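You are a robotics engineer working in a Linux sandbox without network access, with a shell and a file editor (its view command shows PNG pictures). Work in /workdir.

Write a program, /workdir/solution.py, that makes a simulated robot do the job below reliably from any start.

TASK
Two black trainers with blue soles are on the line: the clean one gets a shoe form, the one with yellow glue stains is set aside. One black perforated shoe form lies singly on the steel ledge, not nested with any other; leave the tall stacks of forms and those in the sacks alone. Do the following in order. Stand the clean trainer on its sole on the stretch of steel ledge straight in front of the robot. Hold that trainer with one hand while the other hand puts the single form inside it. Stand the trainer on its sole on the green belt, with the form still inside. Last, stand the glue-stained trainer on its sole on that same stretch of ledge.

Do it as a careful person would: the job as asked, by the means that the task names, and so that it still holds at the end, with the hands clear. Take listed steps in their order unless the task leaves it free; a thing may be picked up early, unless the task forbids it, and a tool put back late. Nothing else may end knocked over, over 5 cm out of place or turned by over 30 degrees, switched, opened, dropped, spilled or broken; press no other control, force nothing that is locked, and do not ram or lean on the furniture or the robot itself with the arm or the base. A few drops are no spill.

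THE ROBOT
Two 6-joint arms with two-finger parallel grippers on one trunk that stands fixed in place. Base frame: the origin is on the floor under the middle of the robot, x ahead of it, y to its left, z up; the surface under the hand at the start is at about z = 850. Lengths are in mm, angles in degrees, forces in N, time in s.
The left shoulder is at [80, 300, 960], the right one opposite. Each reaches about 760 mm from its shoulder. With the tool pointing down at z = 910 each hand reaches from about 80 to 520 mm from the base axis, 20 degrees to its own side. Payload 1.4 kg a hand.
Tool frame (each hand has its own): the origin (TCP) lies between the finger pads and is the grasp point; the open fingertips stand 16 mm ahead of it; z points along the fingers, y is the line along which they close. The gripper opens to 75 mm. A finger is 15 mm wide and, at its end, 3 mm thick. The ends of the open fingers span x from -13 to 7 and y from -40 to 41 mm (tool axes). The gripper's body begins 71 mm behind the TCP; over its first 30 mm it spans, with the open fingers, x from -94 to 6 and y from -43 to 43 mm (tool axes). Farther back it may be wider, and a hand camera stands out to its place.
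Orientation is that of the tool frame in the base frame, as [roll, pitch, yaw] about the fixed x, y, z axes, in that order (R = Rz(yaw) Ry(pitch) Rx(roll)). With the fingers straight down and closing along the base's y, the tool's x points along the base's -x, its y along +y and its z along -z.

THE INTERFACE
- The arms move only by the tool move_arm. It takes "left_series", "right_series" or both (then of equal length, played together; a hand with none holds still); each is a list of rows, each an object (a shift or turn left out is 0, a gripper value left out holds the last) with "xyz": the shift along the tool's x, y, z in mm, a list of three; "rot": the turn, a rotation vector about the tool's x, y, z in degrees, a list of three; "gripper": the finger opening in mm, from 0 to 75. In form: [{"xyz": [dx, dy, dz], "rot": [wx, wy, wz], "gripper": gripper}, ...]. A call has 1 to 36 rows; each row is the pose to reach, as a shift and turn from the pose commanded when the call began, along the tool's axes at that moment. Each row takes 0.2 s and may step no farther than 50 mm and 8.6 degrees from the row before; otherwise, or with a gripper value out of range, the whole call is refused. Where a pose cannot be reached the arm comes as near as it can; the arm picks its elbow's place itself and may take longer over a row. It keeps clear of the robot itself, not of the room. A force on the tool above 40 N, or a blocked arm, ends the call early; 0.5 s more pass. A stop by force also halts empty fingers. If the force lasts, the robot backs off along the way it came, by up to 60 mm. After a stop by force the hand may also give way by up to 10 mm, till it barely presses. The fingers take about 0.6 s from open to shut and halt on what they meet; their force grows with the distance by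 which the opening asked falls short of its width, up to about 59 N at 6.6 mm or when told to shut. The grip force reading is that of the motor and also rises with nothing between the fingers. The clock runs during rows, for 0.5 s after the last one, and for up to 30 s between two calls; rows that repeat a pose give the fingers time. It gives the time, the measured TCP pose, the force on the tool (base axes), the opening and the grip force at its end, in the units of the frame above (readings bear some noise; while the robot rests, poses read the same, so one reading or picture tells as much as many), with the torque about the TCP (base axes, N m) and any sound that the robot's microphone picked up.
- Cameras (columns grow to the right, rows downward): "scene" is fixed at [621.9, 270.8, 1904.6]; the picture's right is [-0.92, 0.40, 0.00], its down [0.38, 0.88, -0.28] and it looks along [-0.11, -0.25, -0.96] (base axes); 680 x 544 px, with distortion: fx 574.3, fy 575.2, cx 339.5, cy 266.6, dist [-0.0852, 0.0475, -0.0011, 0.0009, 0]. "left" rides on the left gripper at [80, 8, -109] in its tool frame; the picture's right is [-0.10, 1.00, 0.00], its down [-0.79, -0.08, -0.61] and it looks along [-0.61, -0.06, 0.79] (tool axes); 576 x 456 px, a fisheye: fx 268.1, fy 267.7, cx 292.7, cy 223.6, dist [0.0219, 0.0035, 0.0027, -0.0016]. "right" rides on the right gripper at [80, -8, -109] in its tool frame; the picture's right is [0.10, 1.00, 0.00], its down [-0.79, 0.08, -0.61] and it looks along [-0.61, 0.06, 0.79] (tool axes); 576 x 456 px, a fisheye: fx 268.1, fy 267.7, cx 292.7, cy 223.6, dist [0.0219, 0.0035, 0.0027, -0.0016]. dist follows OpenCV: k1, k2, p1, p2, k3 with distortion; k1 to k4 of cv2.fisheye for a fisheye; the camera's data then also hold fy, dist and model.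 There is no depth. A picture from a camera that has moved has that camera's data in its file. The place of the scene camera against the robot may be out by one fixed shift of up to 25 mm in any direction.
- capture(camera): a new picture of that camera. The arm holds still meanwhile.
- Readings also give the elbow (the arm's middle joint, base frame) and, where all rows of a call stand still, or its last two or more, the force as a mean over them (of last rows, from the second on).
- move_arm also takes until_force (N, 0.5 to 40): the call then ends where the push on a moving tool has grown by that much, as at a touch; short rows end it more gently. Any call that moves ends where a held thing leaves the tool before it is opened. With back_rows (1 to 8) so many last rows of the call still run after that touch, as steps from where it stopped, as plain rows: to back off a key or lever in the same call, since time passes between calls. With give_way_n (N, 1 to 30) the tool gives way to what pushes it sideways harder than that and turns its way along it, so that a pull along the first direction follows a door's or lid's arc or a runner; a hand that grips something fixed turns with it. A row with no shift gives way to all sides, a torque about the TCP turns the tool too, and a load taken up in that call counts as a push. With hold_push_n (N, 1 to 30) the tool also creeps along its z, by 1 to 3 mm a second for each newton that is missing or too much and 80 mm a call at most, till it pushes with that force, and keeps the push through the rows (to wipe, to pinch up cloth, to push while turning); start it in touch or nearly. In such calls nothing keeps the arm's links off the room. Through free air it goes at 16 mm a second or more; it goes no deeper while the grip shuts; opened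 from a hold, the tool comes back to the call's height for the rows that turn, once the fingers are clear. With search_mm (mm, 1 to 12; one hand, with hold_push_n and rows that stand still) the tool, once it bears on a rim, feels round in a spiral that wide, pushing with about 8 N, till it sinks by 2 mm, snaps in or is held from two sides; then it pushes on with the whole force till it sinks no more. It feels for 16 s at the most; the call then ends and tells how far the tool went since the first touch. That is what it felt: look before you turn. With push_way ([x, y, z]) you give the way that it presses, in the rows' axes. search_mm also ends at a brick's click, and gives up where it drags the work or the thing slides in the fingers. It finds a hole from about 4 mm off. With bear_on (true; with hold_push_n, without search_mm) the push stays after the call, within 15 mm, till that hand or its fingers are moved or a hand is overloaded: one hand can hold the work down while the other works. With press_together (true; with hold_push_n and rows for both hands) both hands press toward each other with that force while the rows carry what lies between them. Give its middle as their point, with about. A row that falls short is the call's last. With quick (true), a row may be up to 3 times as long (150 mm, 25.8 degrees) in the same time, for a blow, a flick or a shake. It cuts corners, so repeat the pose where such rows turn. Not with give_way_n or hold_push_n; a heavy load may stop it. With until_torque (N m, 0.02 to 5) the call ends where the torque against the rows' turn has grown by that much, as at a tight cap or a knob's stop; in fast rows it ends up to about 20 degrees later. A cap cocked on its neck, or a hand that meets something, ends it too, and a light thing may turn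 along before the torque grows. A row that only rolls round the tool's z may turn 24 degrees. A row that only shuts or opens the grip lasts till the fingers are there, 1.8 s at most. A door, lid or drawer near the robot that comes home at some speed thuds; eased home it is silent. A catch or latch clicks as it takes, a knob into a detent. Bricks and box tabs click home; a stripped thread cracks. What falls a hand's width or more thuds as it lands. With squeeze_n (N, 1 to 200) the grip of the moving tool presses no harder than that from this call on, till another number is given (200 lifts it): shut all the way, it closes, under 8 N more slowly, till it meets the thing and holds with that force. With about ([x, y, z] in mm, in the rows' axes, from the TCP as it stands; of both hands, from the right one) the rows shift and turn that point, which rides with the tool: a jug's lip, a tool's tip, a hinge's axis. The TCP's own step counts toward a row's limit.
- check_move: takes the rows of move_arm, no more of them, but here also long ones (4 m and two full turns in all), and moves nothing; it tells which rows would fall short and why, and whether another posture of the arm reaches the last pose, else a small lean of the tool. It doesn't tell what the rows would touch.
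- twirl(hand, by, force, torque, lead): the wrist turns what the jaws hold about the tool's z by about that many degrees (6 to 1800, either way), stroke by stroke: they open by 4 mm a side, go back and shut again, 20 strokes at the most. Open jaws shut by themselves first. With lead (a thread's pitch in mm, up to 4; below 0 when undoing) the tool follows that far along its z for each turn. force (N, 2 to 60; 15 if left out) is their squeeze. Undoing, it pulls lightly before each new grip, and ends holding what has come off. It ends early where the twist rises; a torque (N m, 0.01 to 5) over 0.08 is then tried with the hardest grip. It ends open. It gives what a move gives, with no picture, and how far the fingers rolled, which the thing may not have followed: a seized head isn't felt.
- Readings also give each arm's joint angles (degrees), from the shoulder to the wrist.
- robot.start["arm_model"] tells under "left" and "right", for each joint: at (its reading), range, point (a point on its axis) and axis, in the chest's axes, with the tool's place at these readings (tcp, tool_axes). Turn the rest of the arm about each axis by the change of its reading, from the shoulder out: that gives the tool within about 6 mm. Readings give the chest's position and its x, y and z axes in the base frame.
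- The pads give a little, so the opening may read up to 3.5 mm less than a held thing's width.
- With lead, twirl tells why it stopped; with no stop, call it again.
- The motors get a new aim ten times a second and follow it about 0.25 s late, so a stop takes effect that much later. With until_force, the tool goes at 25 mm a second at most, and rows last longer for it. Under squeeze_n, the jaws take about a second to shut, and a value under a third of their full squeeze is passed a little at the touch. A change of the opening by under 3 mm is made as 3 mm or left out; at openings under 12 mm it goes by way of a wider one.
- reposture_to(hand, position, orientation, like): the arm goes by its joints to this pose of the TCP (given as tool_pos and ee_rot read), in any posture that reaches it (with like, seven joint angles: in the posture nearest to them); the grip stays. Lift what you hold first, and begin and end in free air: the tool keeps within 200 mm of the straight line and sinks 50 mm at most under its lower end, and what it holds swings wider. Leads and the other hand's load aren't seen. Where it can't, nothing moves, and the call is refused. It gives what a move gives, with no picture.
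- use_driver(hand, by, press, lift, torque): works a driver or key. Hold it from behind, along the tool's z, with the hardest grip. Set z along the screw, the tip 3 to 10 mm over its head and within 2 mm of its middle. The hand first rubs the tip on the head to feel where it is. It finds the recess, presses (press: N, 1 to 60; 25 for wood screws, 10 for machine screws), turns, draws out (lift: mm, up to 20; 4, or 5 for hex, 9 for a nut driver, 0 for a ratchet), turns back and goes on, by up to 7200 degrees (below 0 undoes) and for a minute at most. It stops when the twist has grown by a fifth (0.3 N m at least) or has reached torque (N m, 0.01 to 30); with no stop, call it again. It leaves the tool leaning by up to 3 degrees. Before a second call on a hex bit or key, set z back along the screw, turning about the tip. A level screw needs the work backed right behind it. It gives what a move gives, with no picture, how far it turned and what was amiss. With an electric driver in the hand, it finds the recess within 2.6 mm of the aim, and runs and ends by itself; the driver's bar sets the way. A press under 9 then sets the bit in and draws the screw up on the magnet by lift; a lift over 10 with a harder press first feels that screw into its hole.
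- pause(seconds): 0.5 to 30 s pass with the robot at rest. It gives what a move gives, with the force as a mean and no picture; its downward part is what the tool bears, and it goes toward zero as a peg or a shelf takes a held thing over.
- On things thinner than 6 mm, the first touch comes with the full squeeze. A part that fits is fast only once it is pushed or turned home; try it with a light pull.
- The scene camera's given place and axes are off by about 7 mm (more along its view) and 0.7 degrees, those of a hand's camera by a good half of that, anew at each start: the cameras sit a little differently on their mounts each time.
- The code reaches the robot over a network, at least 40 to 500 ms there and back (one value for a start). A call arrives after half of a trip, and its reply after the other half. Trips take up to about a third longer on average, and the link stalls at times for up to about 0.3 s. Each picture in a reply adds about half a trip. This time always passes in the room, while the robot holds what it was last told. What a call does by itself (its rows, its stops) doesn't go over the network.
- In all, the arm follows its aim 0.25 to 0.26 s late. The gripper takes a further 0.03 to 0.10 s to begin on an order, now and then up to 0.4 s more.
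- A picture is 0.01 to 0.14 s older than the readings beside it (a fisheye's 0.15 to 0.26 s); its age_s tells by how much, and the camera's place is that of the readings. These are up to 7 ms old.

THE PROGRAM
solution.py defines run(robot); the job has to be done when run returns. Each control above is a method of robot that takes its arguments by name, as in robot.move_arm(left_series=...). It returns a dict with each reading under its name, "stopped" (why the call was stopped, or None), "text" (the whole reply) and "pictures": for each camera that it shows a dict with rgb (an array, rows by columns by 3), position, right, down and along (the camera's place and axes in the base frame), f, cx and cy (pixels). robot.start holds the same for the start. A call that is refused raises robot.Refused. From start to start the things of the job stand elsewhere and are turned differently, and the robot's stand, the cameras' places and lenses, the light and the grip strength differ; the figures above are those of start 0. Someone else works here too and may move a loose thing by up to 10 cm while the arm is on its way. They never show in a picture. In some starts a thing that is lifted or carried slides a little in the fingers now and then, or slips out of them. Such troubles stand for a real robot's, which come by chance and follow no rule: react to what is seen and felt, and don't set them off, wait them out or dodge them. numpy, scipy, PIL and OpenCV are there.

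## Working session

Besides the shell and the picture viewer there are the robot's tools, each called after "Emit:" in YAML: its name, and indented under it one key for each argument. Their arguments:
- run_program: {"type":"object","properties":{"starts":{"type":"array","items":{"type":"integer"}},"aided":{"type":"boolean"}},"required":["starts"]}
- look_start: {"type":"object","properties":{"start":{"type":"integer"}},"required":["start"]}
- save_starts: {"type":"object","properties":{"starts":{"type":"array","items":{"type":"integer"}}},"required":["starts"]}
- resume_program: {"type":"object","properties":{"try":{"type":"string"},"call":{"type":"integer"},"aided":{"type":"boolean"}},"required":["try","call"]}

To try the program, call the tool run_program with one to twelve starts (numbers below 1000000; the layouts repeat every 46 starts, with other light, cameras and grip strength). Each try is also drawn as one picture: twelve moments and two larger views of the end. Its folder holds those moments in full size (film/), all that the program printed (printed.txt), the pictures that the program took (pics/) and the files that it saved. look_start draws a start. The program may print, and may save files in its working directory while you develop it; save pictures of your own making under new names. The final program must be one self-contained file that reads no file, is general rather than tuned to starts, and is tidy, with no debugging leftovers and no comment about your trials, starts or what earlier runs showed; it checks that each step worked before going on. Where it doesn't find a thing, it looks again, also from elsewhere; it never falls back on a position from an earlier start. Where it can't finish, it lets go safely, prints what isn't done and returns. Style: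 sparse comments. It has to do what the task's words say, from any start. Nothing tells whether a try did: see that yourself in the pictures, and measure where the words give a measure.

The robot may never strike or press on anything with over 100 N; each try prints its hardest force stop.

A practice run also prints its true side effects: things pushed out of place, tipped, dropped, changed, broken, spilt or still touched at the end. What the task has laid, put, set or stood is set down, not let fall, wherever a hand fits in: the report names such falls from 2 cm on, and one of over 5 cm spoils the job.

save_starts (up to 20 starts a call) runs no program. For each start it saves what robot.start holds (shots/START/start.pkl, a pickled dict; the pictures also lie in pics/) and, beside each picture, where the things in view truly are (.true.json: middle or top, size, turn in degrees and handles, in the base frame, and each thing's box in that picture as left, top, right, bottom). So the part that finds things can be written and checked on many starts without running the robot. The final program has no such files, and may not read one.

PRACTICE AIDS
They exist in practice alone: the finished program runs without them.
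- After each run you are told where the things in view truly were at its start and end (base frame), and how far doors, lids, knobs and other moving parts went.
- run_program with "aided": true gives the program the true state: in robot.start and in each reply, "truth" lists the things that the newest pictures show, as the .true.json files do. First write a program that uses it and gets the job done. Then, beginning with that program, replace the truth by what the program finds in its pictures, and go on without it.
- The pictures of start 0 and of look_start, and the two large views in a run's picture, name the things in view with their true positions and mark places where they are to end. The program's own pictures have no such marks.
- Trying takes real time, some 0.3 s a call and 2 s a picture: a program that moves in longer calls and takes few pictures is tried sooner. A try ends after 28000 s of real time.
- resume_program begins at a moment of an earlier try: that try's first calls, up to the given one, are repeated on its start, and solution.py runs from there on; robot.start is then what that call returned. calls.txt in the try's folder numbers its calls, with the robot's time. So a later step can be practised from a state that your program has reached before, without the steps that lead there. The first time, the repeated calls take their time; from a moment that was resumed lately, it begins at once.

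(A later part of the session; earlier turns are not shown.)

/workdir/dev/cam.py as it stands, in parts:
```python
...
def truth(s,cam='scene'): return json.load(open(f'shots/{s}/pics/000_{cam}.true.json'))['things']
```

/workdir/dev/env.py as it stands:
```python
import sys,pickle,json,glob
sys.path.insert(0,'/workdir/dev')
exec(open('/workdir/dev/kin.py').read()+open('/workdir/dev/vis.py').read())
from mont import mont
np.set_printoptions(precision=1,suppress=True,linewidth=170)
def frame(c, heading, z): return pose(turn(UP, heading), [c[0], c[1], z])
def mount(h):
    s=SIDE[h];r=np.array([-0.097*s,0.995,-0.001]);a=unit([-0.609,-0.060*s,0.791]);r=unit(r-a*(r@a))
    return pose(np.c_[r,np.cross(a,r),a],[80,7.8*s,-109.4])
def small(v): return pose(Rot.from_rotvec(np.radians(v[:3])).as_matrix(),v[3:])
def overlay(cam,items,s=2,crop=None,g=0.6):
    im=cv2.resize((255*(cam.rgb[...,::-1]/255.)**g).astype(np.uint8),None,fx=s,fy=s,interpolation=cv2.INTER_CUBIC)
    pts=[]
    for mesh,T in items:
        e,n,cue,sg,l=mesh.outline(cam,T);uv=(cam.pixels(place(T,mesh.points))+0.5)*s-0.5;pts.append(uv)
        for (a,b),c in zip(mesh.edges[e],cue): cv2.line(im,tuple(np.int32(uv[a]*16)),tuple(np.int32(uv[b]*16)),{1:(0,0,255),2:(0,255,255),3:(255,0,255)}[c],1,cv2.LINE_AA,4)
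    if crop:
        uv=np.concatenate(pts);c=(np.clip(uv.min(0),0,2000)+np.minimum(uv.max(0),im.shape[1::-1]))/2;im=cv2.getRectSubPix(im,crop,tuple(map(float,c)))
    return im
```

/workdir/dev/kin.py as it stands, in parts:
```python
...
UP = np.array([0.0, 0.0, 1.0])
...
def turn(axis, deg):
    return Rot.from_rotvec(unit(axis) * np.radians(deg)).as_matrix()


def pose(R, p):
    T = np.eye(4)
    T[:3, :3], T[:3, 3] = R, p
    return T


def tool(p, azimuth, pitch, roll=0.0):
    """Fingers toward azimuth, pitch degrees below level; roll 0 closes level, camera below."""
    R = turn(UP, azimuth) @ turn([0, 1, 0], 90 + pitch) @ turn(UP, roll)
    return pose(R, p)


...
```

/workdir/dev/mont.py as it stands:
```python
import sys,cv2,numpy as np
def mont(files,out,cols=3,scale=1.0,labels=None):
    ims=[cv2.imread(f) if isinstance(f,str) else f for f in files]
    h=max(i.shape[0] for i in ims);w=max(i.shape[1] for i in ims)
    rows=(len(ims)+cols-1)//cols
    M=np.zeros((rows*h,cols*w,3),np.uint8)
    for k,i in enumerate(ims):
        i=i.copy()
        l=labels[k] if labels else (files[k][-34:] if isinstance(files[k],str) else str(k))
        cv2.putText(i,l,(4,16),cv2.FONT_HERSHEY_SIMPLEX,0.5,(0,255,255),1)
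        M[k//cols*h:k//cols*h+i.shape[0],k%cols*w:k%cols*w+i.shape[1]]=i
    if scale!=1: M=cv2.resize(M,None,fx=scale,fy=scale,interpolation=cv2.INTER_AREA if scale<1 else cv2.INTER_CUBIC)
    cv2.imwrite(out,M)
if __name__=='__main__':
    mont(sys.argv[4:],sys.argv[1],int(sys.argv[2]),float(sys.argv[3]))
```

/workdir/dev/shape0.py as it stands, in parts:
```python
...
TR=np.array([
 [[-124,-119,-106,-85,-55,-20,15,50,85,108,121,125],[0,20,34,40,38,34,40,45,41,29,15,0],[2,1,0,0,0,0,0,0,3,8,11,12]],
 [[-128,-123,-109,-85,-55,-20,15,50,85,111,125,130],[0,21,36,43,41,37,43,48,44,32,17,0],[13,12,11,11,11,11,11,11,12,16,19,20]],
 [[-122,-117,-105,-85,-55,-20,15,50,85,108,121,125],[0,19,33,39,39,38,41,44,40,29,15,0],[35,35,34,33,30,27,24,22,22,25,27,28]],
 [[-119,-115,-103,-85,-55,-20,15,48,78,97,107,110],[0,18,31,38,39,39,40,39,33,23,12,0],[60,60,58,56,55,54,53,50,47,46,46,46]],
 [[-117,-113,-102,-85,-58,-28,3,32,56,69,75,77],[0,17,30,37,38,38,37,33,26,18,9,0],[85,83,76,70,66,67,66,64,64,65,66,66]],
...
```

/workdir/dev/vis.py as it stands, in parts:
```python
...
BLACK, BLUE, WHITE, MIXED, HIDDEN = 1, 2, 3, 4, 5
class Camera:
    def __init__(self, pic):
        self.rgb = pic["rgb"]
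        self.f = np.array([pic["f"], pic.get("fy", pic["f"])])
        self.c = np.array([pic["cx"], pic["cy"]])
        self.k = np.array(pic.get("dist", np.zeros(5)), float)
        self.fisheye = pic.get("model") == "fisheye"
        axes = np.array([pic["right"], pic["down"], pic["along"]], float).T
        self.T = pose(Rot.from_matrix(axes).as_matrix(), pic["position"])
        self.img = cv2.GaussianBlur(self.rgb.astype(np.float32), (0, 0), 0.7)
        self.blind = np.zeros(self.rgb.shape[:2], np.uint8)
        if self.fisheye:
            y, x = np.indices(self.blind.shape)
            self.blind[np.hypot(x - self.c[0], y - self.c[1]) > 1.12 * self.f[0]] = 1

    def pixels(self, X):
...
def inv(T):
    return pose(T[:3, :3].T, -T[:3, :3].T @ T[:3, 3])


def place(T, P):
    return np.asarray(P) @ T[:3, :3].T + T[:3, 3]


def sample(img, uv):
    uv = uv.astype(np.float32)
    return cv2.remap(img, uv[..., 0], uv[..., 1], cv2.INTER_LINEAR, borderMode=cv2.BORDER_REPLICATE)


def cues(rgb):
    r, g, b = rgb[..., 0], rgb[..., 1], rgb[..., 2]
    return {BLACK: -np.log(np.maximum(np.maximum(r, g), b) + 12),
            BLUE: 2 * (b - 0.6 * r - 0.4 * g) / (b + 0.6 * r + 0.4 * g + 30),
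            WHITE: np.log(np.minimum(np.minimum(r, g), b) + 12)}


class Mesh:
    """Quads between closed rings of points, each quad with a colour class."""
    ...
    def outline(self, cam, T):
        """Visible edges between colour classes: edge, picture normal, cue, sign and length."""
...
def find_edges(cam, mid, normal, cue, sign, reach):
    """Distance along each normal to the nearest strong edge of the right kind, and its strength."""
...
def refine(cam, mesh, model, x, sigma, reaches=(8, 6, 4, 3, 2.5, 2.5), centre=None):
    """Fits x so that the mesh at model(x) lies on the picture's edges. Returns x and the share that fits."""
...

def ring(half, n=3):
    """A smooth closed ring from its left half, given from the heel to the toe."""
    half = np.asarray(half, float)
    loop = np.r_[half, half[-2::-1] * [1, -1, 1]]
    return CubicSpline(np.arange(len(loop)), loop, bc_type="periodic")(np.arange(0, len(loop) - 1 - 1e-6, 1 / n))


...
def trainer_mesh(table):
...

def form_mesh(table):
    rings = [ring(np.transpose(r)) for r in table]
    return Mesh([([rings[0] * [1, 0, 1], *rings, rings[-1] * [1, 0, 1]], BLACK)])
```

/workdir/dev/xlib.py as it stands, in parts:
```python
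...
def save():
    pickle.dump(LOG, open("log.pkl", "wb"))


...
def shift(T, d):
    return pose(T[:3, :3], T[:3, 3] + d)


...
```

```bash
cd /workdir; python3 - <<'E'
s=open('dev/vis.py').read()
s=s[:s.index('def ring(')]+'''def slide(cam, mesh, model, x, sigma, radius, step=2):
    """Slides the mesh's outline over the picture to where it fits best. Returns x and the score there."""
    e, normal, cue, sign, length = mesh.outline(cam, model(x))
    if len(e) < 12:
        return x, 0.0
    P = mesh.points[mesh.edges[e]].mean(1)
    at = lambda v: cam.pixels(place(model(v), P))
    g = np.arange(-(radius // step), radius // step + 1) * step
    shifts = np.stack(np.meshgrid(g, g), -1).reshape(-1, 2)
    score = np.zeros(len(shifts))
    mid = at(x)
    for kind in np.unique(cue):
        m = cue == kind
        spot, out = mid[m] + shifts[:, None], normal[m] * sign[m, None] * (1 + step)
        drop = sample(cam.cues[kind], spot - out) - sample(cam.cues[kind], spot + out)
        score += np.clip(drop / 0.5, -0.5, 1) @ length[m] / length.sum()
    k = np.argmax(score * (1 - 0.1 * (shifts**2).sum(1) / radius**2))
    target, start = (mid + shifts[k]).ravel(), x
    for _ in range(3):
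        now = at(x).ravel()
        J = np.stack([(at(x + d).ravel() - now) / 0.05 for d in np.eye(len(x)) * 0.05], 1)
        w = 2 / len(P)
        x = x + np.linalg.solve(w * J.T @ J + np.diag(sigma ** -2.0), w * J.T @ (target - now) - (x - start) / sigma**2)
    return x, score[k]


'''+s[s.index('def ring('):s.index('def form_mesh')]+'''def form_mesh(table, bulge=(0.8, 0.9)):
    x, w, h = CubicSpline(np.arange(table.shape[1]), table, axis=1)(np.arange(0, table.shape[1] - 0.9, 0.5))[:, :, None]
    a = np.radians(np.linspace(0, 180, 13))
    y = np.sign(np.cos(a)) * np.abs(np.cos(a)) ** bulge[0]
    y, z = w * np.r_[1, y, -1], 4 + (h - 4) * np.r_[0, np.abs(np.sin(a)) ** bulge[1], 0]
    z[:, [0, -1]] = 0
    rings = np.stack(np.broadcast_arrays(x, y, z), -1)
    label = np.full((len(rings), rings.shape[1]), BLACK)
    label[0] = label[:, -1] = MIXED
    return Mesh([([rings[0] * [1, 0, 1], *rings][::-1], label[::-1])])


def finger_points(gap):
    one = np.array([(5, 0, 17), (-8, 0, 17), (5, 3, 17), (6, 9, -5), (-24, 0, -5), (7, 23, -40), (8, 26, -62), (8, 0, -62), (-70, 0, -62)])
    return [(one + [0, gap / 2, 0]) * [1, s, 1] for s in (1, -1)]


def hide(cam, points, margin=3):
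    """Marks what lies behind the hull of these points (camera frame) as not to be looked at."""
    mask = np.zeros_like(cam.blind)
    dense = (points[:, None] + points[None]).reshape(-1, 3) / 2
    dense = dense[dense[:, 2] > 5]
    if len(dense):
        cv2.fillConvexPoly(mask, cv2.convexHull(np.round(cam.pixels(dense)).astype(np.int32)), 1)
        cam.blind |= cv2.dilate(mask, np.ones((2 * margin + 1,) * 2, np.uint8))
'''
s=s.replace('''        self.blind = np.zeros(''','''        self.cues = cues(self.img)
        self.blind = np.zeros(''')
open('dev/vis.py','w').write(s)
E
cat >> dev/shape0.py <<'E'
FM=np.array([[-62.5,-50,-32,-12,10,32,48,58,62.5],[22,26,31,34,34,30.5,23,13,0],[33,37,39,36,31,23,15,9,5]],float)
E
cat >> dev/env.py <<'E'
def handcam(pic,hand,gap=75):
    cam=Camera(pic);cam.mount=mount(hand);cam.tool=cam.T@inv(cam.mount)
    for P in finger_points(gap): hide(cam,place(inv(cam.mount),P),5)
    cam.blind[305:,150:440]=1
    return cam
def standing(cam,S):
    # x: object dx,dy,dheading | tool rot(3) shift(3)
    if cam.fisheye:
        def model(x):
            T=pose(Rot.from_rotvec(np.radians(x[3:6])).as_matrix()@cam.tool[:3,:3],cam.tool[:3,3]+x[6:])
            return inv(T@cam.mount)@pose(turn(UP,x[2])@S[:3,:3],S[:3,3]+[x[0],x[1],0])
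    else:
        def model(x):
            T=pose(Rot.from_rotvec(np.radians(x[3:6])).as_matrix()@cam.T[:3,:3],cam.T[:3,3]+x[6:])
            return inv(T)@pose(turn(UP,x[2])@S[:3,:3],S[:3,3]+[x[0],x[1],0])
    return model
E
cat > dev/shapefit.py <<'E'
exec(open('dev/env.py').read())
import shape0,os
from cam import start,truth
which=sys.argv[1]
def log(r): return pickle.load(open(glob.glob(f'runs/{r:03d}_*/log.pkl')[0],'rb'))
V=[]
def add(L,idx,S,gap=75):
    for i in idx:
        if L[i][1]!='scene':V.append([handcam(L[i][2]['pictures'][L[i][1]],L[i][1],gap),S])
A,B,C=log(4),log(7),log(8)
if which=='T':
    add(A,range(12),frame([670,-266],95,848));add(A,(13,14,15,16,17,19,20,21,22,24,25),frame([656,67],106,848))
    add(B,(0,),frame([704,-124],6,848),40);add(B,range(6,len(B)),frame([429,-110],11,850))
    add(C,range(3,13),frame([418,-59],-57,850));add(C,range(17,22),frame([423,-36],-62,850));add(C,range(17,22),frame([694,129],244,848))
    p0=shape0.TR.copy();build=lambda p:trainer_mesh(p.reshape(shape0.TR.shape))
    sig=np.full(p0.shape,4.0);sig[:,1,[0,-1]]=1e-3;sig[:,0,3:8]=1;sig[0,2,2:8]=.3;sig[6]=2
else:
    add(A,range(12,26),frame([463,-62],265,850));add(C,range(16,23),frame([472,100],-26,850));add(B,range(6,len(B)),frame([472,100],-26,850))
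    p0=np.r_[shape0.FM.ravel(),.8,.9];build=lambda p:form_mesh(p[:-2].reshape(3,-1),p[-2:])
    sig=np.r_[np.full(9,.2),np.full(8,4.),1e-3,np.full(9,4.),.3,.3]
for s in range(0,60,2):
    if not os.path.exists(f'shots/{s}'):continue
    cam=Camera(start(s)['pictures']['scene']);t=truth(s)
    for x in ([x for x in t if 'trainer' in x['name']] if which=='T' else [x for x in t if x['name']=='shoe form'][:1]):
        V.append([cam,frame(x['centre'],x['yaw']+90,848 if which=='T' else 850)])
p0=p0.ravel();sig=sig.ravel();p=p0.copy();M=build(p)
SG=lambda cam:np.array([1,1,.5,2.5,2.5,2,4,4,4.]) if cam.fisheye else np.array([1,1,.4,.5,.5,.5,15,15,12.])
for v in V:
    cam,S=v;m=standing(cam,S);x,sc=slide(cam,M,m,np.zeros(9),SG(cam),36 if cam.fisheye else 20)
    x,sh=refine(cam,M,m,x,SG(cam));v+=[m,x,sh]
print(np.array([v[4]*100 for v in V]).astype(int))
for it in range(14):
    M=build(p);D=np.stack([(build(p+d).points-M.points)/.01 for d in np.eye(len(p))*.01],-1) if it==0 or which=='F' else D
    H=np.diag(sig**-2.);g=-(p-p0)/sig**2;reach=6 if it<4 else 4 if it<8 else 3
    if which=='T':
        P=p.reshape(shape0.TR.shape);idx=np.arange(len(p)).reshape(P.shape)
        for r in range(9):
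            for c in range(3):
                for k in range(1,11):
                    J=np.zeros(len(p));J[idx[r,c,k-1:k+2]]=[1,-2,1];H+=np.outer(J,J)/4;g-=J*(J@(p-p0))/4
        for r in (4,5,6):
            for c in range(3):
                for k in range(12):
                    J=np.zeros(len(p));J[idx[r:r+2,c,k]]=[1,-1];H+=np.outer(J,J)/4;g-=J*(J@(p-p0))/4
    cons=[(0,1,130.5),(1,1,48)] if which=='T' else [(1,1,34.5),(2,1,39)]
    for ax,sg,val in cons:
        k=np.argmax(M.points[:,ax]*sg);J=D[k,ax];H+=np.outer(J,J)*20;g+=J*(val-M.points[k,ax])*20
    upd=[]
    for v in V:
        cam,S,m,x,_=v
        if it in(5,9) and v[4]<.7: x,_=slide(cam,M,m,np.zeros(9),SG(cam),36 if cam.fisheye else 20)
        x,sh=refine(cam,M,m,x,SG(cam),(8,6,reach));v[3:]=x,sh
        if sh<(.4 if it<5 else .6):continue
        e,n,cue,sign,l=M.outline(cam,m(x));Pm=M.points[M.edges[e]].mean(1)
        off=lambda xx,Q:np.einsum('ij,ij->i',cam.pixels(place(m(xx),Q)),n)
        r,st=find_edges(cam,cam.pixels(place(m(x),Pm)),n,cue,sign,reach);o=off(x,Pm)
        w=np.minimum(l,12)/12*st/(1+(r/(.3*reach))**2)
        Jx=np.stack([(off(x+d,Pm)-o)/.05 for d in np.eye(9)*.05],1);J3=np.stack([(off(x,Pm+d)-o)/.05 for d in np.eye(3)*.05],1)
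        Jp=np.einsum('ij,ijk->ik',J3,D[M.edges[e]].mean(1))
        Hx=Jx.T*w@Jx+np.diag(SG(cam)**-2.);Hxp=Jx.T*w@Jp;gx=Jx.T@(w*r)-x/SG(cam)**2
        H+=Jp.T*w@Jp-Hxp.T@np.linalg.solve(Hx,Hxp);g+=Jp.T@(w*r)-Hxp.T@np.linalg.solve(Hx,gx)
    p=p+np.linalg.solve(H,g);print(it,np.mean([v[4] for v in V]).round(3),end='; ')
print();print(np.array([v[4]*100 for v in V]).astype(int))
np.save(f'dev/shape_{which}.npy',p);M=build(p);print(M.points.min(0),M.points.max(0))
np.set_printoptions(precision=2 if which=='F' else 0);print(p.reshape(shape0.TR.shape).round().astype(int) if which=='T' else p)
X=np.array([v[3] for v in V if v[0].fisheye and v[4]>.6]);np.set_printoptions(precision=1);print('hand',X.mean(0),X.std(0))
X=np.array([v[3] for v in V if not v[0].fisheye and v[4]>.6]);print('scene',X.mean(0),X.std(0))
sel=eval(sys.argv[2])
mont([overlay(V[i][0],[(M,V[i][2](V[i][3]))],2 if V[i][0].fisheye and which=='T' else 3,(480,400)) for i in sel],'view/a.png',4,1,[str(i) for i in sel])
E
time python3 dev/shapefit.py T "[1,9,16,23,24,26,28,30,37,41,43,47]"
```

```text
[65 64 59 71 75 72 69 65 63 68 66 73 91 87 87 78 86 85 67 67 67 74 69 44 52 49 52 45 44 42 47 57 49 52 46 55 67 67 47 58 57 61 55 63 46 56 53 59 34 59 67 75 82 70 69 80
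 80 76 91 81 76 74 72 86 83 77 73 71 69 81 79 80 83 84 84 73 79 68 83 85 85 75 77 70 76 76 84 81 92 79 83 68 75 82 83 82 81 81 68 73 87 75 81 86 84 77 78 82 81 78 85 72
 72 76 82]Traceback (most recent call last):
  File "/workdir/dev/shapefit.py", line 33, in <module>
    M=build(p);D=np.stack([(build(p+d).points-M.points)/.01 for d in np.eye(len(p))*.01],-1) if it==0 or which=='F' else D
                            ~~~~~^^^^^
  File "/workdir/dev/shapefit.py", line 15, in <lambda>
    p0=shape0.TR.copy();build=lambda p:trainer_mesh(p.reshape(shape0.TR.shape))
                                       ~~~~~~~~~~~~^^^^^^^^^^^^^^^^^^^^^^^^^^^^
  File "<string>", line 275, in trainer_mesh
  File "<string>", line 266, in ring
    bc, y = self._validate_bc(bc_type, y, y.shape[1:], axis)
            ~~~~~~~~~~~~~~~~~^^^^^^^^^^^^^^^^^^^^^^^^^^^^^^^
    raise ValueError(
    ...<2 lines>...
        "bc_type='periodic'.")
ValueError: The first and last `y` point along axis 0 must be identical (within machine precision) when bc_type='periodic'.

real	0m5.634s
user	0m4.967s
sys	0m0.815s
```

View /workdir/view/a.png

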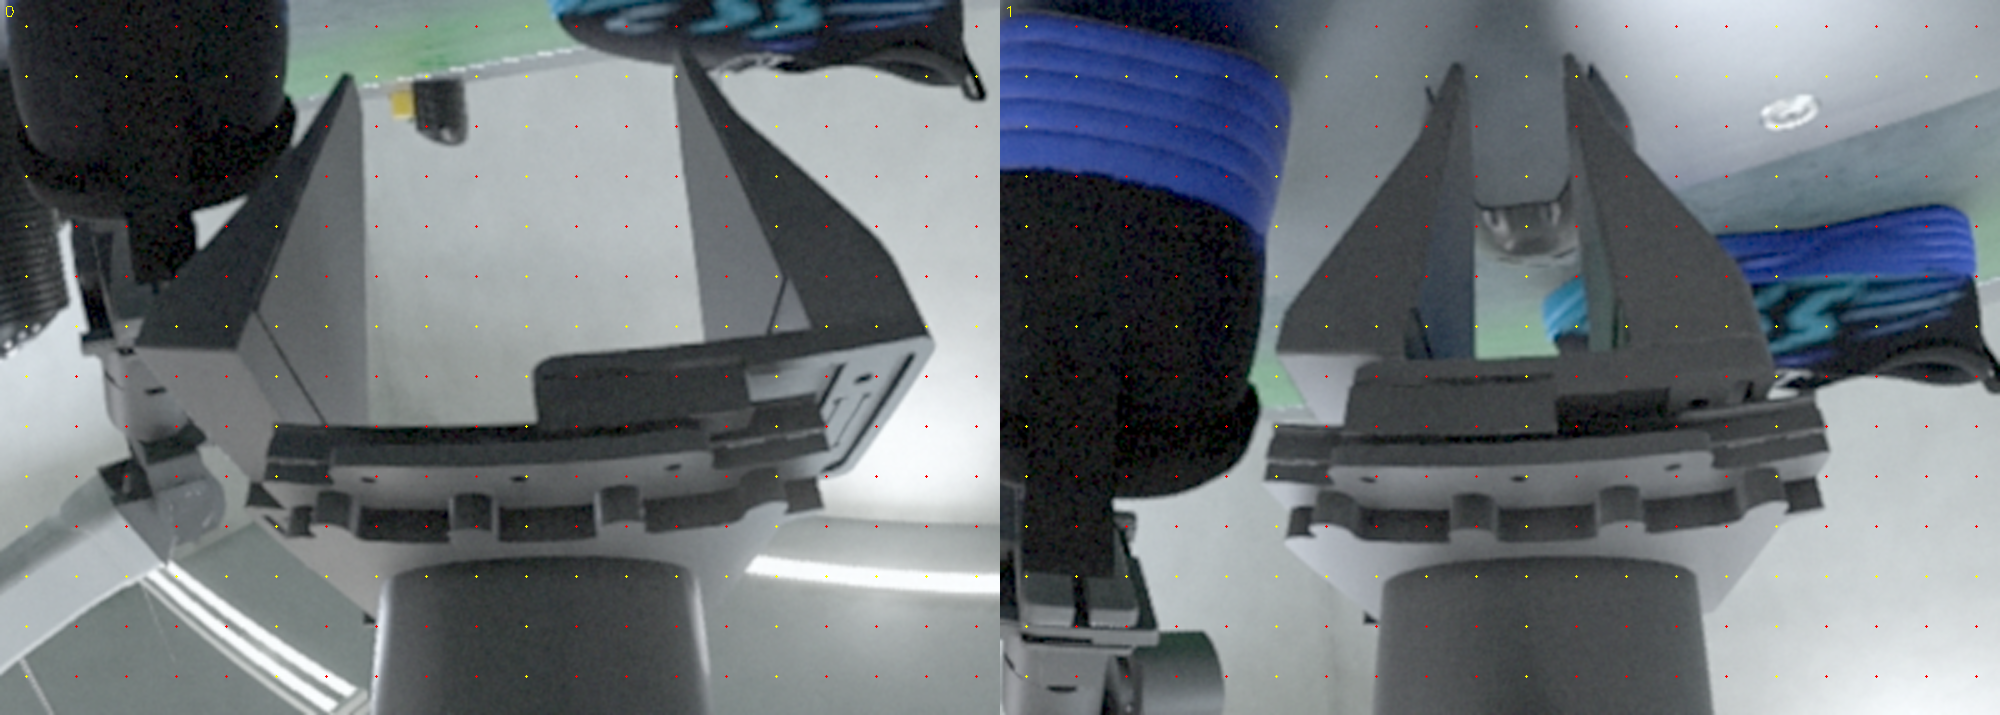

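```bash
cd /workdir; ls; wc -l dev/*.py; cat dev/kin.py dev/vis.py
```

```text
dev
pics
runs
shots
solution.py
start0
view
   25 dev/cam.py
   31 dev/crops.py
   35 dev/env.py
   65 dev/kin.py
   15 dev/mont.py
   18 dev/reach.py
   27 dev/rect.py
   87 dev/sfm.py
   20 dev/shape0.py
   69 dev/shapefit.py
   12 dev/showlog.py
   15 dev/summ.py
   12 dev/t_fit.py
   10 dev/t_kin.py
   16 dev/t_st.py
  247 dev/vis.py
   24 dev/x1.py
   38 dev/x2.py
   37 dev/x3.py
  136 dev/xlib.py
  939 total
import numpy as np
from scipy.spatial.transform import Rotation as Rot

SIDE = {"left": 1, "right": -1}
UP = np.array([0.0, 0.0, 1.0])


def unit(v):
    return np.asarray(v, float) / np.linalg.norm(v)


def turn(axis, deg):
    return Rot.from_rotvec(unit(axis) * np.radians(deg)).as_matrix()


def pose(R, p):
    T = np.eye(4)
    T[:3, :3], T[:3, 3] = R, p
    return T


def tool(p, azimuth, pitch, roll=0.0):
    """Fingers toward azimuth, pitch degrees below level; roll 0 closes level, camera below."""
    R = turn(UP, azimuth) @ turn([0, 1, 0], 90 + pitch) @ turn(UP, roll)
    return pose(R, p)


UPPER, FORE, BEND = 264.0, 252.2, 13.76
WRIST, TCP = 73.8, np.array([43.3, 0.0, 166.7])
LOW = np.array([-148.0, -88, 2, -88, -88, -118])
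HIGH = np.array([173.0, 118, 175, 88, 88, 118])


def fk(hand, q):
    """q: yaw (about +z), shoulder, elbow, wrist pitch, wrist yaw, roll."""
    base = np.array([60.0, 300 * SIDE[hand], 960])
    R = turn(UP, q[0])
    sh = base + R @ [20, 0, 0]
    el = sh + R @ turn([0, 1, 0], q[1]) @ [0, 0, UPPER]
    wr = el + R @ turn([0, 1, 0], q[1] + q[2] - BEND) @ [0, 0, FORE]
    R = R @ turn([0, 1, 0], q[1] + q[2] + q[3])
    w = wr + R @ [0, 0, WRIST]
    R = R @ turn([-1, 0, 0], q[4]) @ turn(UP, q[5])
    return pose(R, w + R @ TCP), np.array([sh, el, wr, w])


def ik(hand, T):
    R, p = T[:3, :3], T[:3, 3]
    w = p - R @ TCP - [60.0, 300 * SIDE[hand], 960]
    q0 = np.degrees(np.arctan2(w[1], w[0]))
    R = turn(UP, -q0) @ R
    z = R[:, 2]
    yaw = np.degrees(np.arcsin(np.clip(z[1], -1, 1)))
    pitch = np.degrees(np.arctan2(z[0], z[2])) % 360
    M = (turn([0, 1, 0], pitch) @ turn([-1, 0, 0], yaw)).T @ R
    roll = np.degrees(np.arctan2(M[1, 0], M[0, 0]))
    r = np.hypot(w[0], w[1]) - 20 - WRIST * np.sin(np.radians(pitch))
    h = w[2] - WRIST * np.cos(np.radians(pitch))
    d = np.hypot(r, h)
    c = (d * d - UPPER**2 - FORE**2) / (2 * UPPER * FORE)
    e = np.arccos(np.clip(c, -1, 1))
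    q1 = np.degrees(np.arctan2(r, h) - np.arctan2(FORE * np.sin(e), UPPER + FORE * np.cos(e)))
    q2 = np.degrees(e) + BEND
    q = np.array([q0, q1, q2, pitch - q1 - q2, yaw, roll])
    return q, UPPER + FORE - d, np.minimum(q - LOW, HIGH - q).min()
import cv2
from scipy.interpolate import CubicSpline

BLACK, BLUE, WHITE, MIXED, HIDDEN = 1, 2, 3, 4, 5


class Camera:
    def __init__(self, pic):
        self.rgb = pic["rgb"]
        self.f = np.array([pic["f"], pic.get("fy", pic["f"])])
        self.c = np.array([pic["cx"], pic["cy"]])
        self.k = np.array(pic.get("dist", np.zeros(5)), float)
        self.fisheye = pic.get("model") == "fisheye"
        axes = np.array([pic["right"], pic["down"], pic["along"]], float).T
        self.T = pose(Rot.from_matrix(axes).as_matrix(), pic["position"])
        self.img = cv2.GaussianBlur(self.rgb.astype(np.float32), (0, 0), 0.7)
        self.cues = cues(self.img)
        self.blind = np.zeros(self.rgb.shape[:2], np.uint8)
        if self.fisheye:
            y, x = np.indices(self.blind.shape)
            self.blind[np.hypot(x - self.c[0], y - self.c[1]) > 1.12 * self.f[0]] = 1

    def pixels(self, X):
        k = self.k
        if self.fisheye:
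            r = np.hypot(X[..., 0], X[..., 1]) + 1e-9
            a = np.minimum(np.arctan2(r, X[..., 2]), 1.7)
            s = a * a
            n = X[..., :2] * (a * (1 + s * (k[0] + s * (k[1] + s * (k[2] + s * k[3])))) / r)[..., None]
        else:
            x, y = X[..., 0] / X[..., 2], X[..., 1] / X[..., 2]
            s = x * x + y * y
            m = 1 + s * (k[0] + s * (k[1] + s * k[4]))
            n = np.stack([x * m + 2 * k[2] * x * y + k[3] * (s + 2 * x * x),
                          y * m + k[2] * (s + 2 * y * y) + 2 * k[3] * x * y], -1)
        return n * self.f + self.c

    def project(self, P):
        return self.pixels(place(inv(self.T), P))

    def ray(self, uv):
        uv = np.asarray(uv, float).reshape(-1, 1, 2)
        K = np.array([[self.f[0], 0, self.c[0]], [0, self.f[1], self.c[1]], [0, 0, 1]])
        n = (cv2.fisheye.undistortPoints if self.fisheye else cv2.undistortPoints)(uv, K, self.k)[:, 0]
        return np.c_[n, np.ones(len(n))] @ self.T[:3, :3].T

    def on_plane(self, uv, z):
        d = self.ray(uv)
        return self.T[:3, 3] + d * ((z - self.T[2, 3]) / d[:, 2:])


def inv(T):
    return pose(T[:3, :3].T, -T[:3, :3].T @ T[:3, 3])


def place(T, P):
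    return np.asarray(P) @ T[:3, :3].T + T[:3, 3]


def sample(img, uv):
    uv = uv.astype(np.float32)
    return cv2.remap(img, uv[..., 0], uv[..., 1], cv2.INTER_LINEAR, borderMode=cv2.BORDER_REPLICATE)


def cues(rgb):
    r, g, b = rgb[..., 0], rgb[..., 1], rgb[..., 2]
    return {BLACK: -np.log(np.maximum(np.maximum(r, g), b) + 12),
            BLUE: 2 * (b - 0.6 * r - 0.4 * g) / (b + 0.6 * r + 0.4 * g + 30),
            WHITE: np.log(np.minimum(np.minimum(r, g), b) + 12)}


class Mesh:
    """Quads between closed rings of points, each quad with a colour class."""

    def __init__(self, parts):
        points, quads, labels, self.part = [], [], [], []
        for n, (rings, label) in enumerate(parts):
            rings = np.asarray(rings, float)
            i = np.arange(rings[..., 0].size).reshape(rings.shape[:2]) + sum(map(len, points))
            j = np.roll(i, -1, 1)
            quads.append(np.stack([i[:-1], i[1:], j[1:], j[:-1]], -1).reshape(-1, 4))
            labels.append(np.broadcast_to(label, i[:-1].shape).ravel())
            points.append(rings.reshape(-1, 3))
        self.points, self.quads, self.labels = map(np.concatenate, (points, quads, labels))
        sides = {}
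        for f, quad in enumerate(self.quads):
            for a, b in zip(quad, np.roll(quad, -1)):
                sides.setdefault((min(a, b), max(a, b)), []).append(f)
        self.edges = np.array(list(sides))
        self.sides = np.array([(f[0], f[-1]) for f in sides.values()])

    def draw(self, cam, T):
        """Face numbers (from 1) as the camera sees the mesh at T, in the camera's frame."""
        X = place(T, self.points)
        uv, Q = cam.pixels(X), X[self.quads]
        mid = Q.mean(1)
        front = np.einsum("ij,ij->i", np.cross(Q[:, 2] - Q[:, 0], Q[:, 3] - Q[:, 1]), mid) < 0
        depth = np.linalg.norm(mid, axis=1)
        faces = np.zeros(cam.rgb.shape[:2], np.uint16)
        corners = np.round(uv * 16).astype(np.int32)[self.quads]
        for f in np.argsort(-depth):
            if front[f] and mid[f, 2] > 0:
                cv2.fillConvexPoly(faces, corners[f], int(f) + 1, shift=4)
        return faces, uv, front, depth

    def outline(self, cam, T):
        """Visible edges between colour classes: edge, picture normal, cue, sign and length."""
        faces, uv, front, depth = self.draw(cam, T)
        a, b = self.sides.T
        e = np.flatnonzero((front[a] != front[b]) | (front[a] & ((a == b) | (self.labels[a] != self.labels[b]))))
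        face = np.where(front[a[e]], a[e], b[e])
        p, q = uv[self.edges[e, 0]], uv[self.edges[e, 1]]
        mid, length = (p + q) / 2, np.linalg.norm(p - q, axis=1)
        normal = (p - q)[:, ::-1] * [1, -1] / (length[:, None] + 1e-9)
        normal *= np.sign(np.einsum("ij,ij->i", mid - uv[self.quads[face]].mean(1), normal))[:, None]
        label = np.r_[0, self.labels][faces]
        label[cam.blind > 0] = HIDDEN
        size = np.array(faces.shape[::-1])
        at = lambda img, s: img[tuple(np.clip(np.round(mid + s * normal), 0, size - 1).astype(int).T[::-1])]
        inner, outer = self.labels[face], at(label, 2.2)
        seen = (np.abs(np.r_[0, depth][at(faces, -0.5)] - depth[face]) < 25) & (at(label, -1.5) == inner)
        seen &= (outer != inner) & (outer < MIXED) & (inner < MIXED) & (at(label, 4) != HIDDEN)
        seen &= (mid > 4).all(1) & (mid < size - 5).all(1) & (length > 0.3)
        cue = np.maximum(inner, outer)
        return e[seen], normal[seen], cue[seen], np.where(cue == inner, 1, -1)[seen], length[seen]


def find_edges(cam, mid, normal, cue, sign, reach):
    """Distance along each normal to the nearest strong edge of the right kind, and its strength."""
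    s = np.arange(-reach - 2, reach + 2.1, 0.5)
    line = mid[:, None] + s[:, None] * normal[:, None]
    side = normal[:, None, ::-1] * [1, -1]
    rgb = sum(sample(cam.img, line + t * side) for t in (-1, 0, 1)) / 3
    c = cues(rgb)
    c = np.choose(cue[:, None] - 1, [c[BLACK], c[BLUE], c[WHITE]]) * sign[:, None]
    gate = np.clip((c[:, :-8] - c[:, 8:]) / 0.35, 0, 1)
    slope = np.linalg.norm(rgb[:, 2:-6] - rgb[:, 6:-2], axis=2)
    s = s[4:-4]
    peak = (slope >= np.roll(slope, 1, 1)) & (slope > np.roll(slope, -1, 1))
    peak[:, [0, -1]] = False
    strength = peak * gate * np.minimum(slope / 25, 1)
    k = np.clip(np.argmax(strength * (1 + slope / 200) * np.exp(-(s / reach) ** 2), 1), 1, len(s) - 2)
    i = np.arange(len(k))
    a, b, c = slope[i, k - 1], slope[i, k], slope[i, k + 1]
    return s[k] + 0.25 * np.clip((c - a) / np.maximum(2 * b - a - c, 1e-6), -1, 1), strength[i, k]


def refine(cam, mesh, model, x, sigma, reaches=(8, 6, 4, 3, 2.5, 2.5), centre=None):
    """Fits x so that the mesh at model(x) lies on the picture's edges. Returns x and the share that fits."""
    x, sigma = np.array(x, float), np.asarray(sigma, float)
    centre = np.zeros_like(x) if centre is None else centre
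    share = 0.0
    for reach in reaches:
        e, normal, cue, sign, length = mesh.outline(cam, model(x))
        if len(e) < 12:
            return x, 0.0
        P = mesh.points[mesh.edges[e]].mean(1)
        offset = lambda v: np.einsum("ij,ij->i", cam.pixels(place(model(v), P)), normal)
        found, strength = find_edges(cam, cam.pixels(place(model(x), P)), normal, cue, sign, reach)
        target = offset(x) + found
        weight = np.minimum(length, 12) / 12
        for _ in range(3):
            r = target - offset(x)
            J = np.stack([(offset(x + d) - target + r) / 0.05 for d in np.eye(len(x)) * 0.05], 1)
            w = weight * strength / (1 + (r / (0.3 * reach)) ** 2) / (0.25 * reach)
            x += np.linalg.solve(J.T * w @ J + np.diag(sigma ** -2.0), J.T @ (w * r) - (x - centre) / sigma**2)
        share = np.average((np.abs(target - offset(x)) < 1.6) & (strength > 0.25), weights=length)
    return x, share


def slide(cam, mesh, model, x, sigma, radius, step=2):
    """Slides the mesh's outline over the picture to where it fits best. Returns x and the score there."""
    e, normal, cue, sign, length = mesh.outline(cam, model(x))
    if len(e) < 12:
        return x, 0.0
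    P = mesh.points[mesh.edges[e]].mean(1)
    at = lambda v: cam.pixels(place(model(v), P))
    g = np.arange(-(radius // step), radius // step + 1) * step
    shifts = np.stack(np.meshgrid(g, g), -1).reshape(-1, 2)
    score = np.zeros(len(shifts))
    mid = at(x)
    for kind in np.unique(cue):
        m = cue == kind
        spot, out = mid[m] + shifts[:, None], normal[m] * sign[m, None] * (1 + step)
        drop = sample(cam.cues[kind], spot - out) - sample(cam.cues[kind], spot + out)
        score += np.clip(drop / 0.5, -0.5, 1) @ length[m] / length.sum()
    k = np.argmax(score * (1 - 0.1 * (shifts**2).sum(1) / radius**2))
    target, start = (mid + shifts[k]).ravel(), x
    for _ in range(3):
        now = at(x).ravel()
        J = np.stack([(at(x + d).ravel() - now) / 0.05 for d in np.eye(len(x)) * 0.05], 1)
        w = 2 / len(P)
        x = x + np.linalg.solve(w * J.T @ J + np.diag(sigma ** -2.0), w * J.T @ (target - now) - (x - start) / sigma**2)
    return x, score[k]


def ring(half, n=3):
    """A smooth closed ring from its left half, given from the heel to the toe."""
    half = np.asarray(half, float)
    loop = np.r_[half, half[-2::-1] * [1, -1, 1]]
    return CubicSpline(np.arange(len(loop)), loop, bc_type="periodic")(np.arange(0, len(loop) - 1 - 1e-6, 1 / n))


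def circle(r, z, n=12):
    a = np.arange(n) * -2 * np.pi / n
    return np.c_[r * np.cos(a), r * np.sin(a), np.full(n, z)]


def trainer_mesh(table):
    rings = np.array([ring(np.transpose(r)) for r in table])
    floor = lambda r: r * [1, 0, 1]
    x = (rings[2, :, 0] + np.roll(rings[2, :, 0], -1)) / 2
    label = np.full((len(rings) + 1, len(x)), BLACK)
    label[:3] = label[-1] = BLUE
    label[3, (x > -103) & (x < 112)] = MIXED
    dial = np.array([circle(r, z) for r, z in ((12.5, -5), (12.5, 5), (0, 5))]) @ turn([0, 1, 0], 8).T + [48.8, 0, 81]
    tongue = ring([(-24, 0, 56), (-20, 16, 55), (-8, 28, 56), (10, 29, 63), (27, 19, 70), (32, 0, 74)], 2)
    tab = [[(x - 2, y, z), (x + 2, y, z + 1), (x + 2, -y, z + 1), (x - 2, -y, z)]
           for x, y, z in ((-119, 7, 82), (-128, 7, 108), (-128, 0, 109))]
    return Mesh([([floor(rings[0]), *rings, floor(rings[-1])], label), (dial, WHITE), ([tongue, floor(tongue)], BLACK), (tab, BLACK)])


def form_mesh(table, bulge=(0.8, 0.9)):
    x, w, h = CubicSpline(np.arange(table.shape[1]), table, axis=1)(np.arange(0, table.shape[1] - 0.9, 0.5))[:, :, None]
    a = np.radians(np.linspace(0, 180, 13))
    y = np.sign(np.cos(a)) * np.abs(np.cos(a)) ** bulge[0]
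    y, z = w * np.r_[1, y, -1], 4 + (h - 4) * np.r_[0, np.abs(np.sin(a)) ** bulge[1], 0]
    z[:, [0, -1]] = 0
    rings = np.stack(np.broadcast_arrays(x, y, z), -1)
    label = np.full((len(rings), rings.shape[1]), BLACK)
    label[0] = label[:, -1] = MIXED
    return Mesh([([rings[0] * [1, 0, 1], *rings][::-1], label[::-1])])


def finger_points(gap):
    one = np.array([(5, 0, 17), (-8, 0, 17), (5, 3, 17), (6, 9, -5), (-24, 0, -5), (7, 23, -40), (8, 26, -62), (8, 0, -62), (-70, 0, -62)])
    return [(one + [0, gap / 2, 0]) * [1, s, 1] for s in (1, -1)]


def hide(cam, points, margin=3):
    """Marks what lies behind the hull of these points (camera frame) as not to be looked at."""
    mask = np.zeros_like(cam.blind)
    dense = (points[:, None] + points[None]).reshape(-1, 3) / 2
    dense = dense[dense[:, 2] > 5]
    if len(dense):
        cv2.fillConvexPoly(mask, cv2.convexHull(np.round(cam.pixels(dense)).astype(np.int32)), 1)
        cam.blind |= cv2.dilate(mask, np.ones((2 * margin + 1,) * 2, np.uint8))
```

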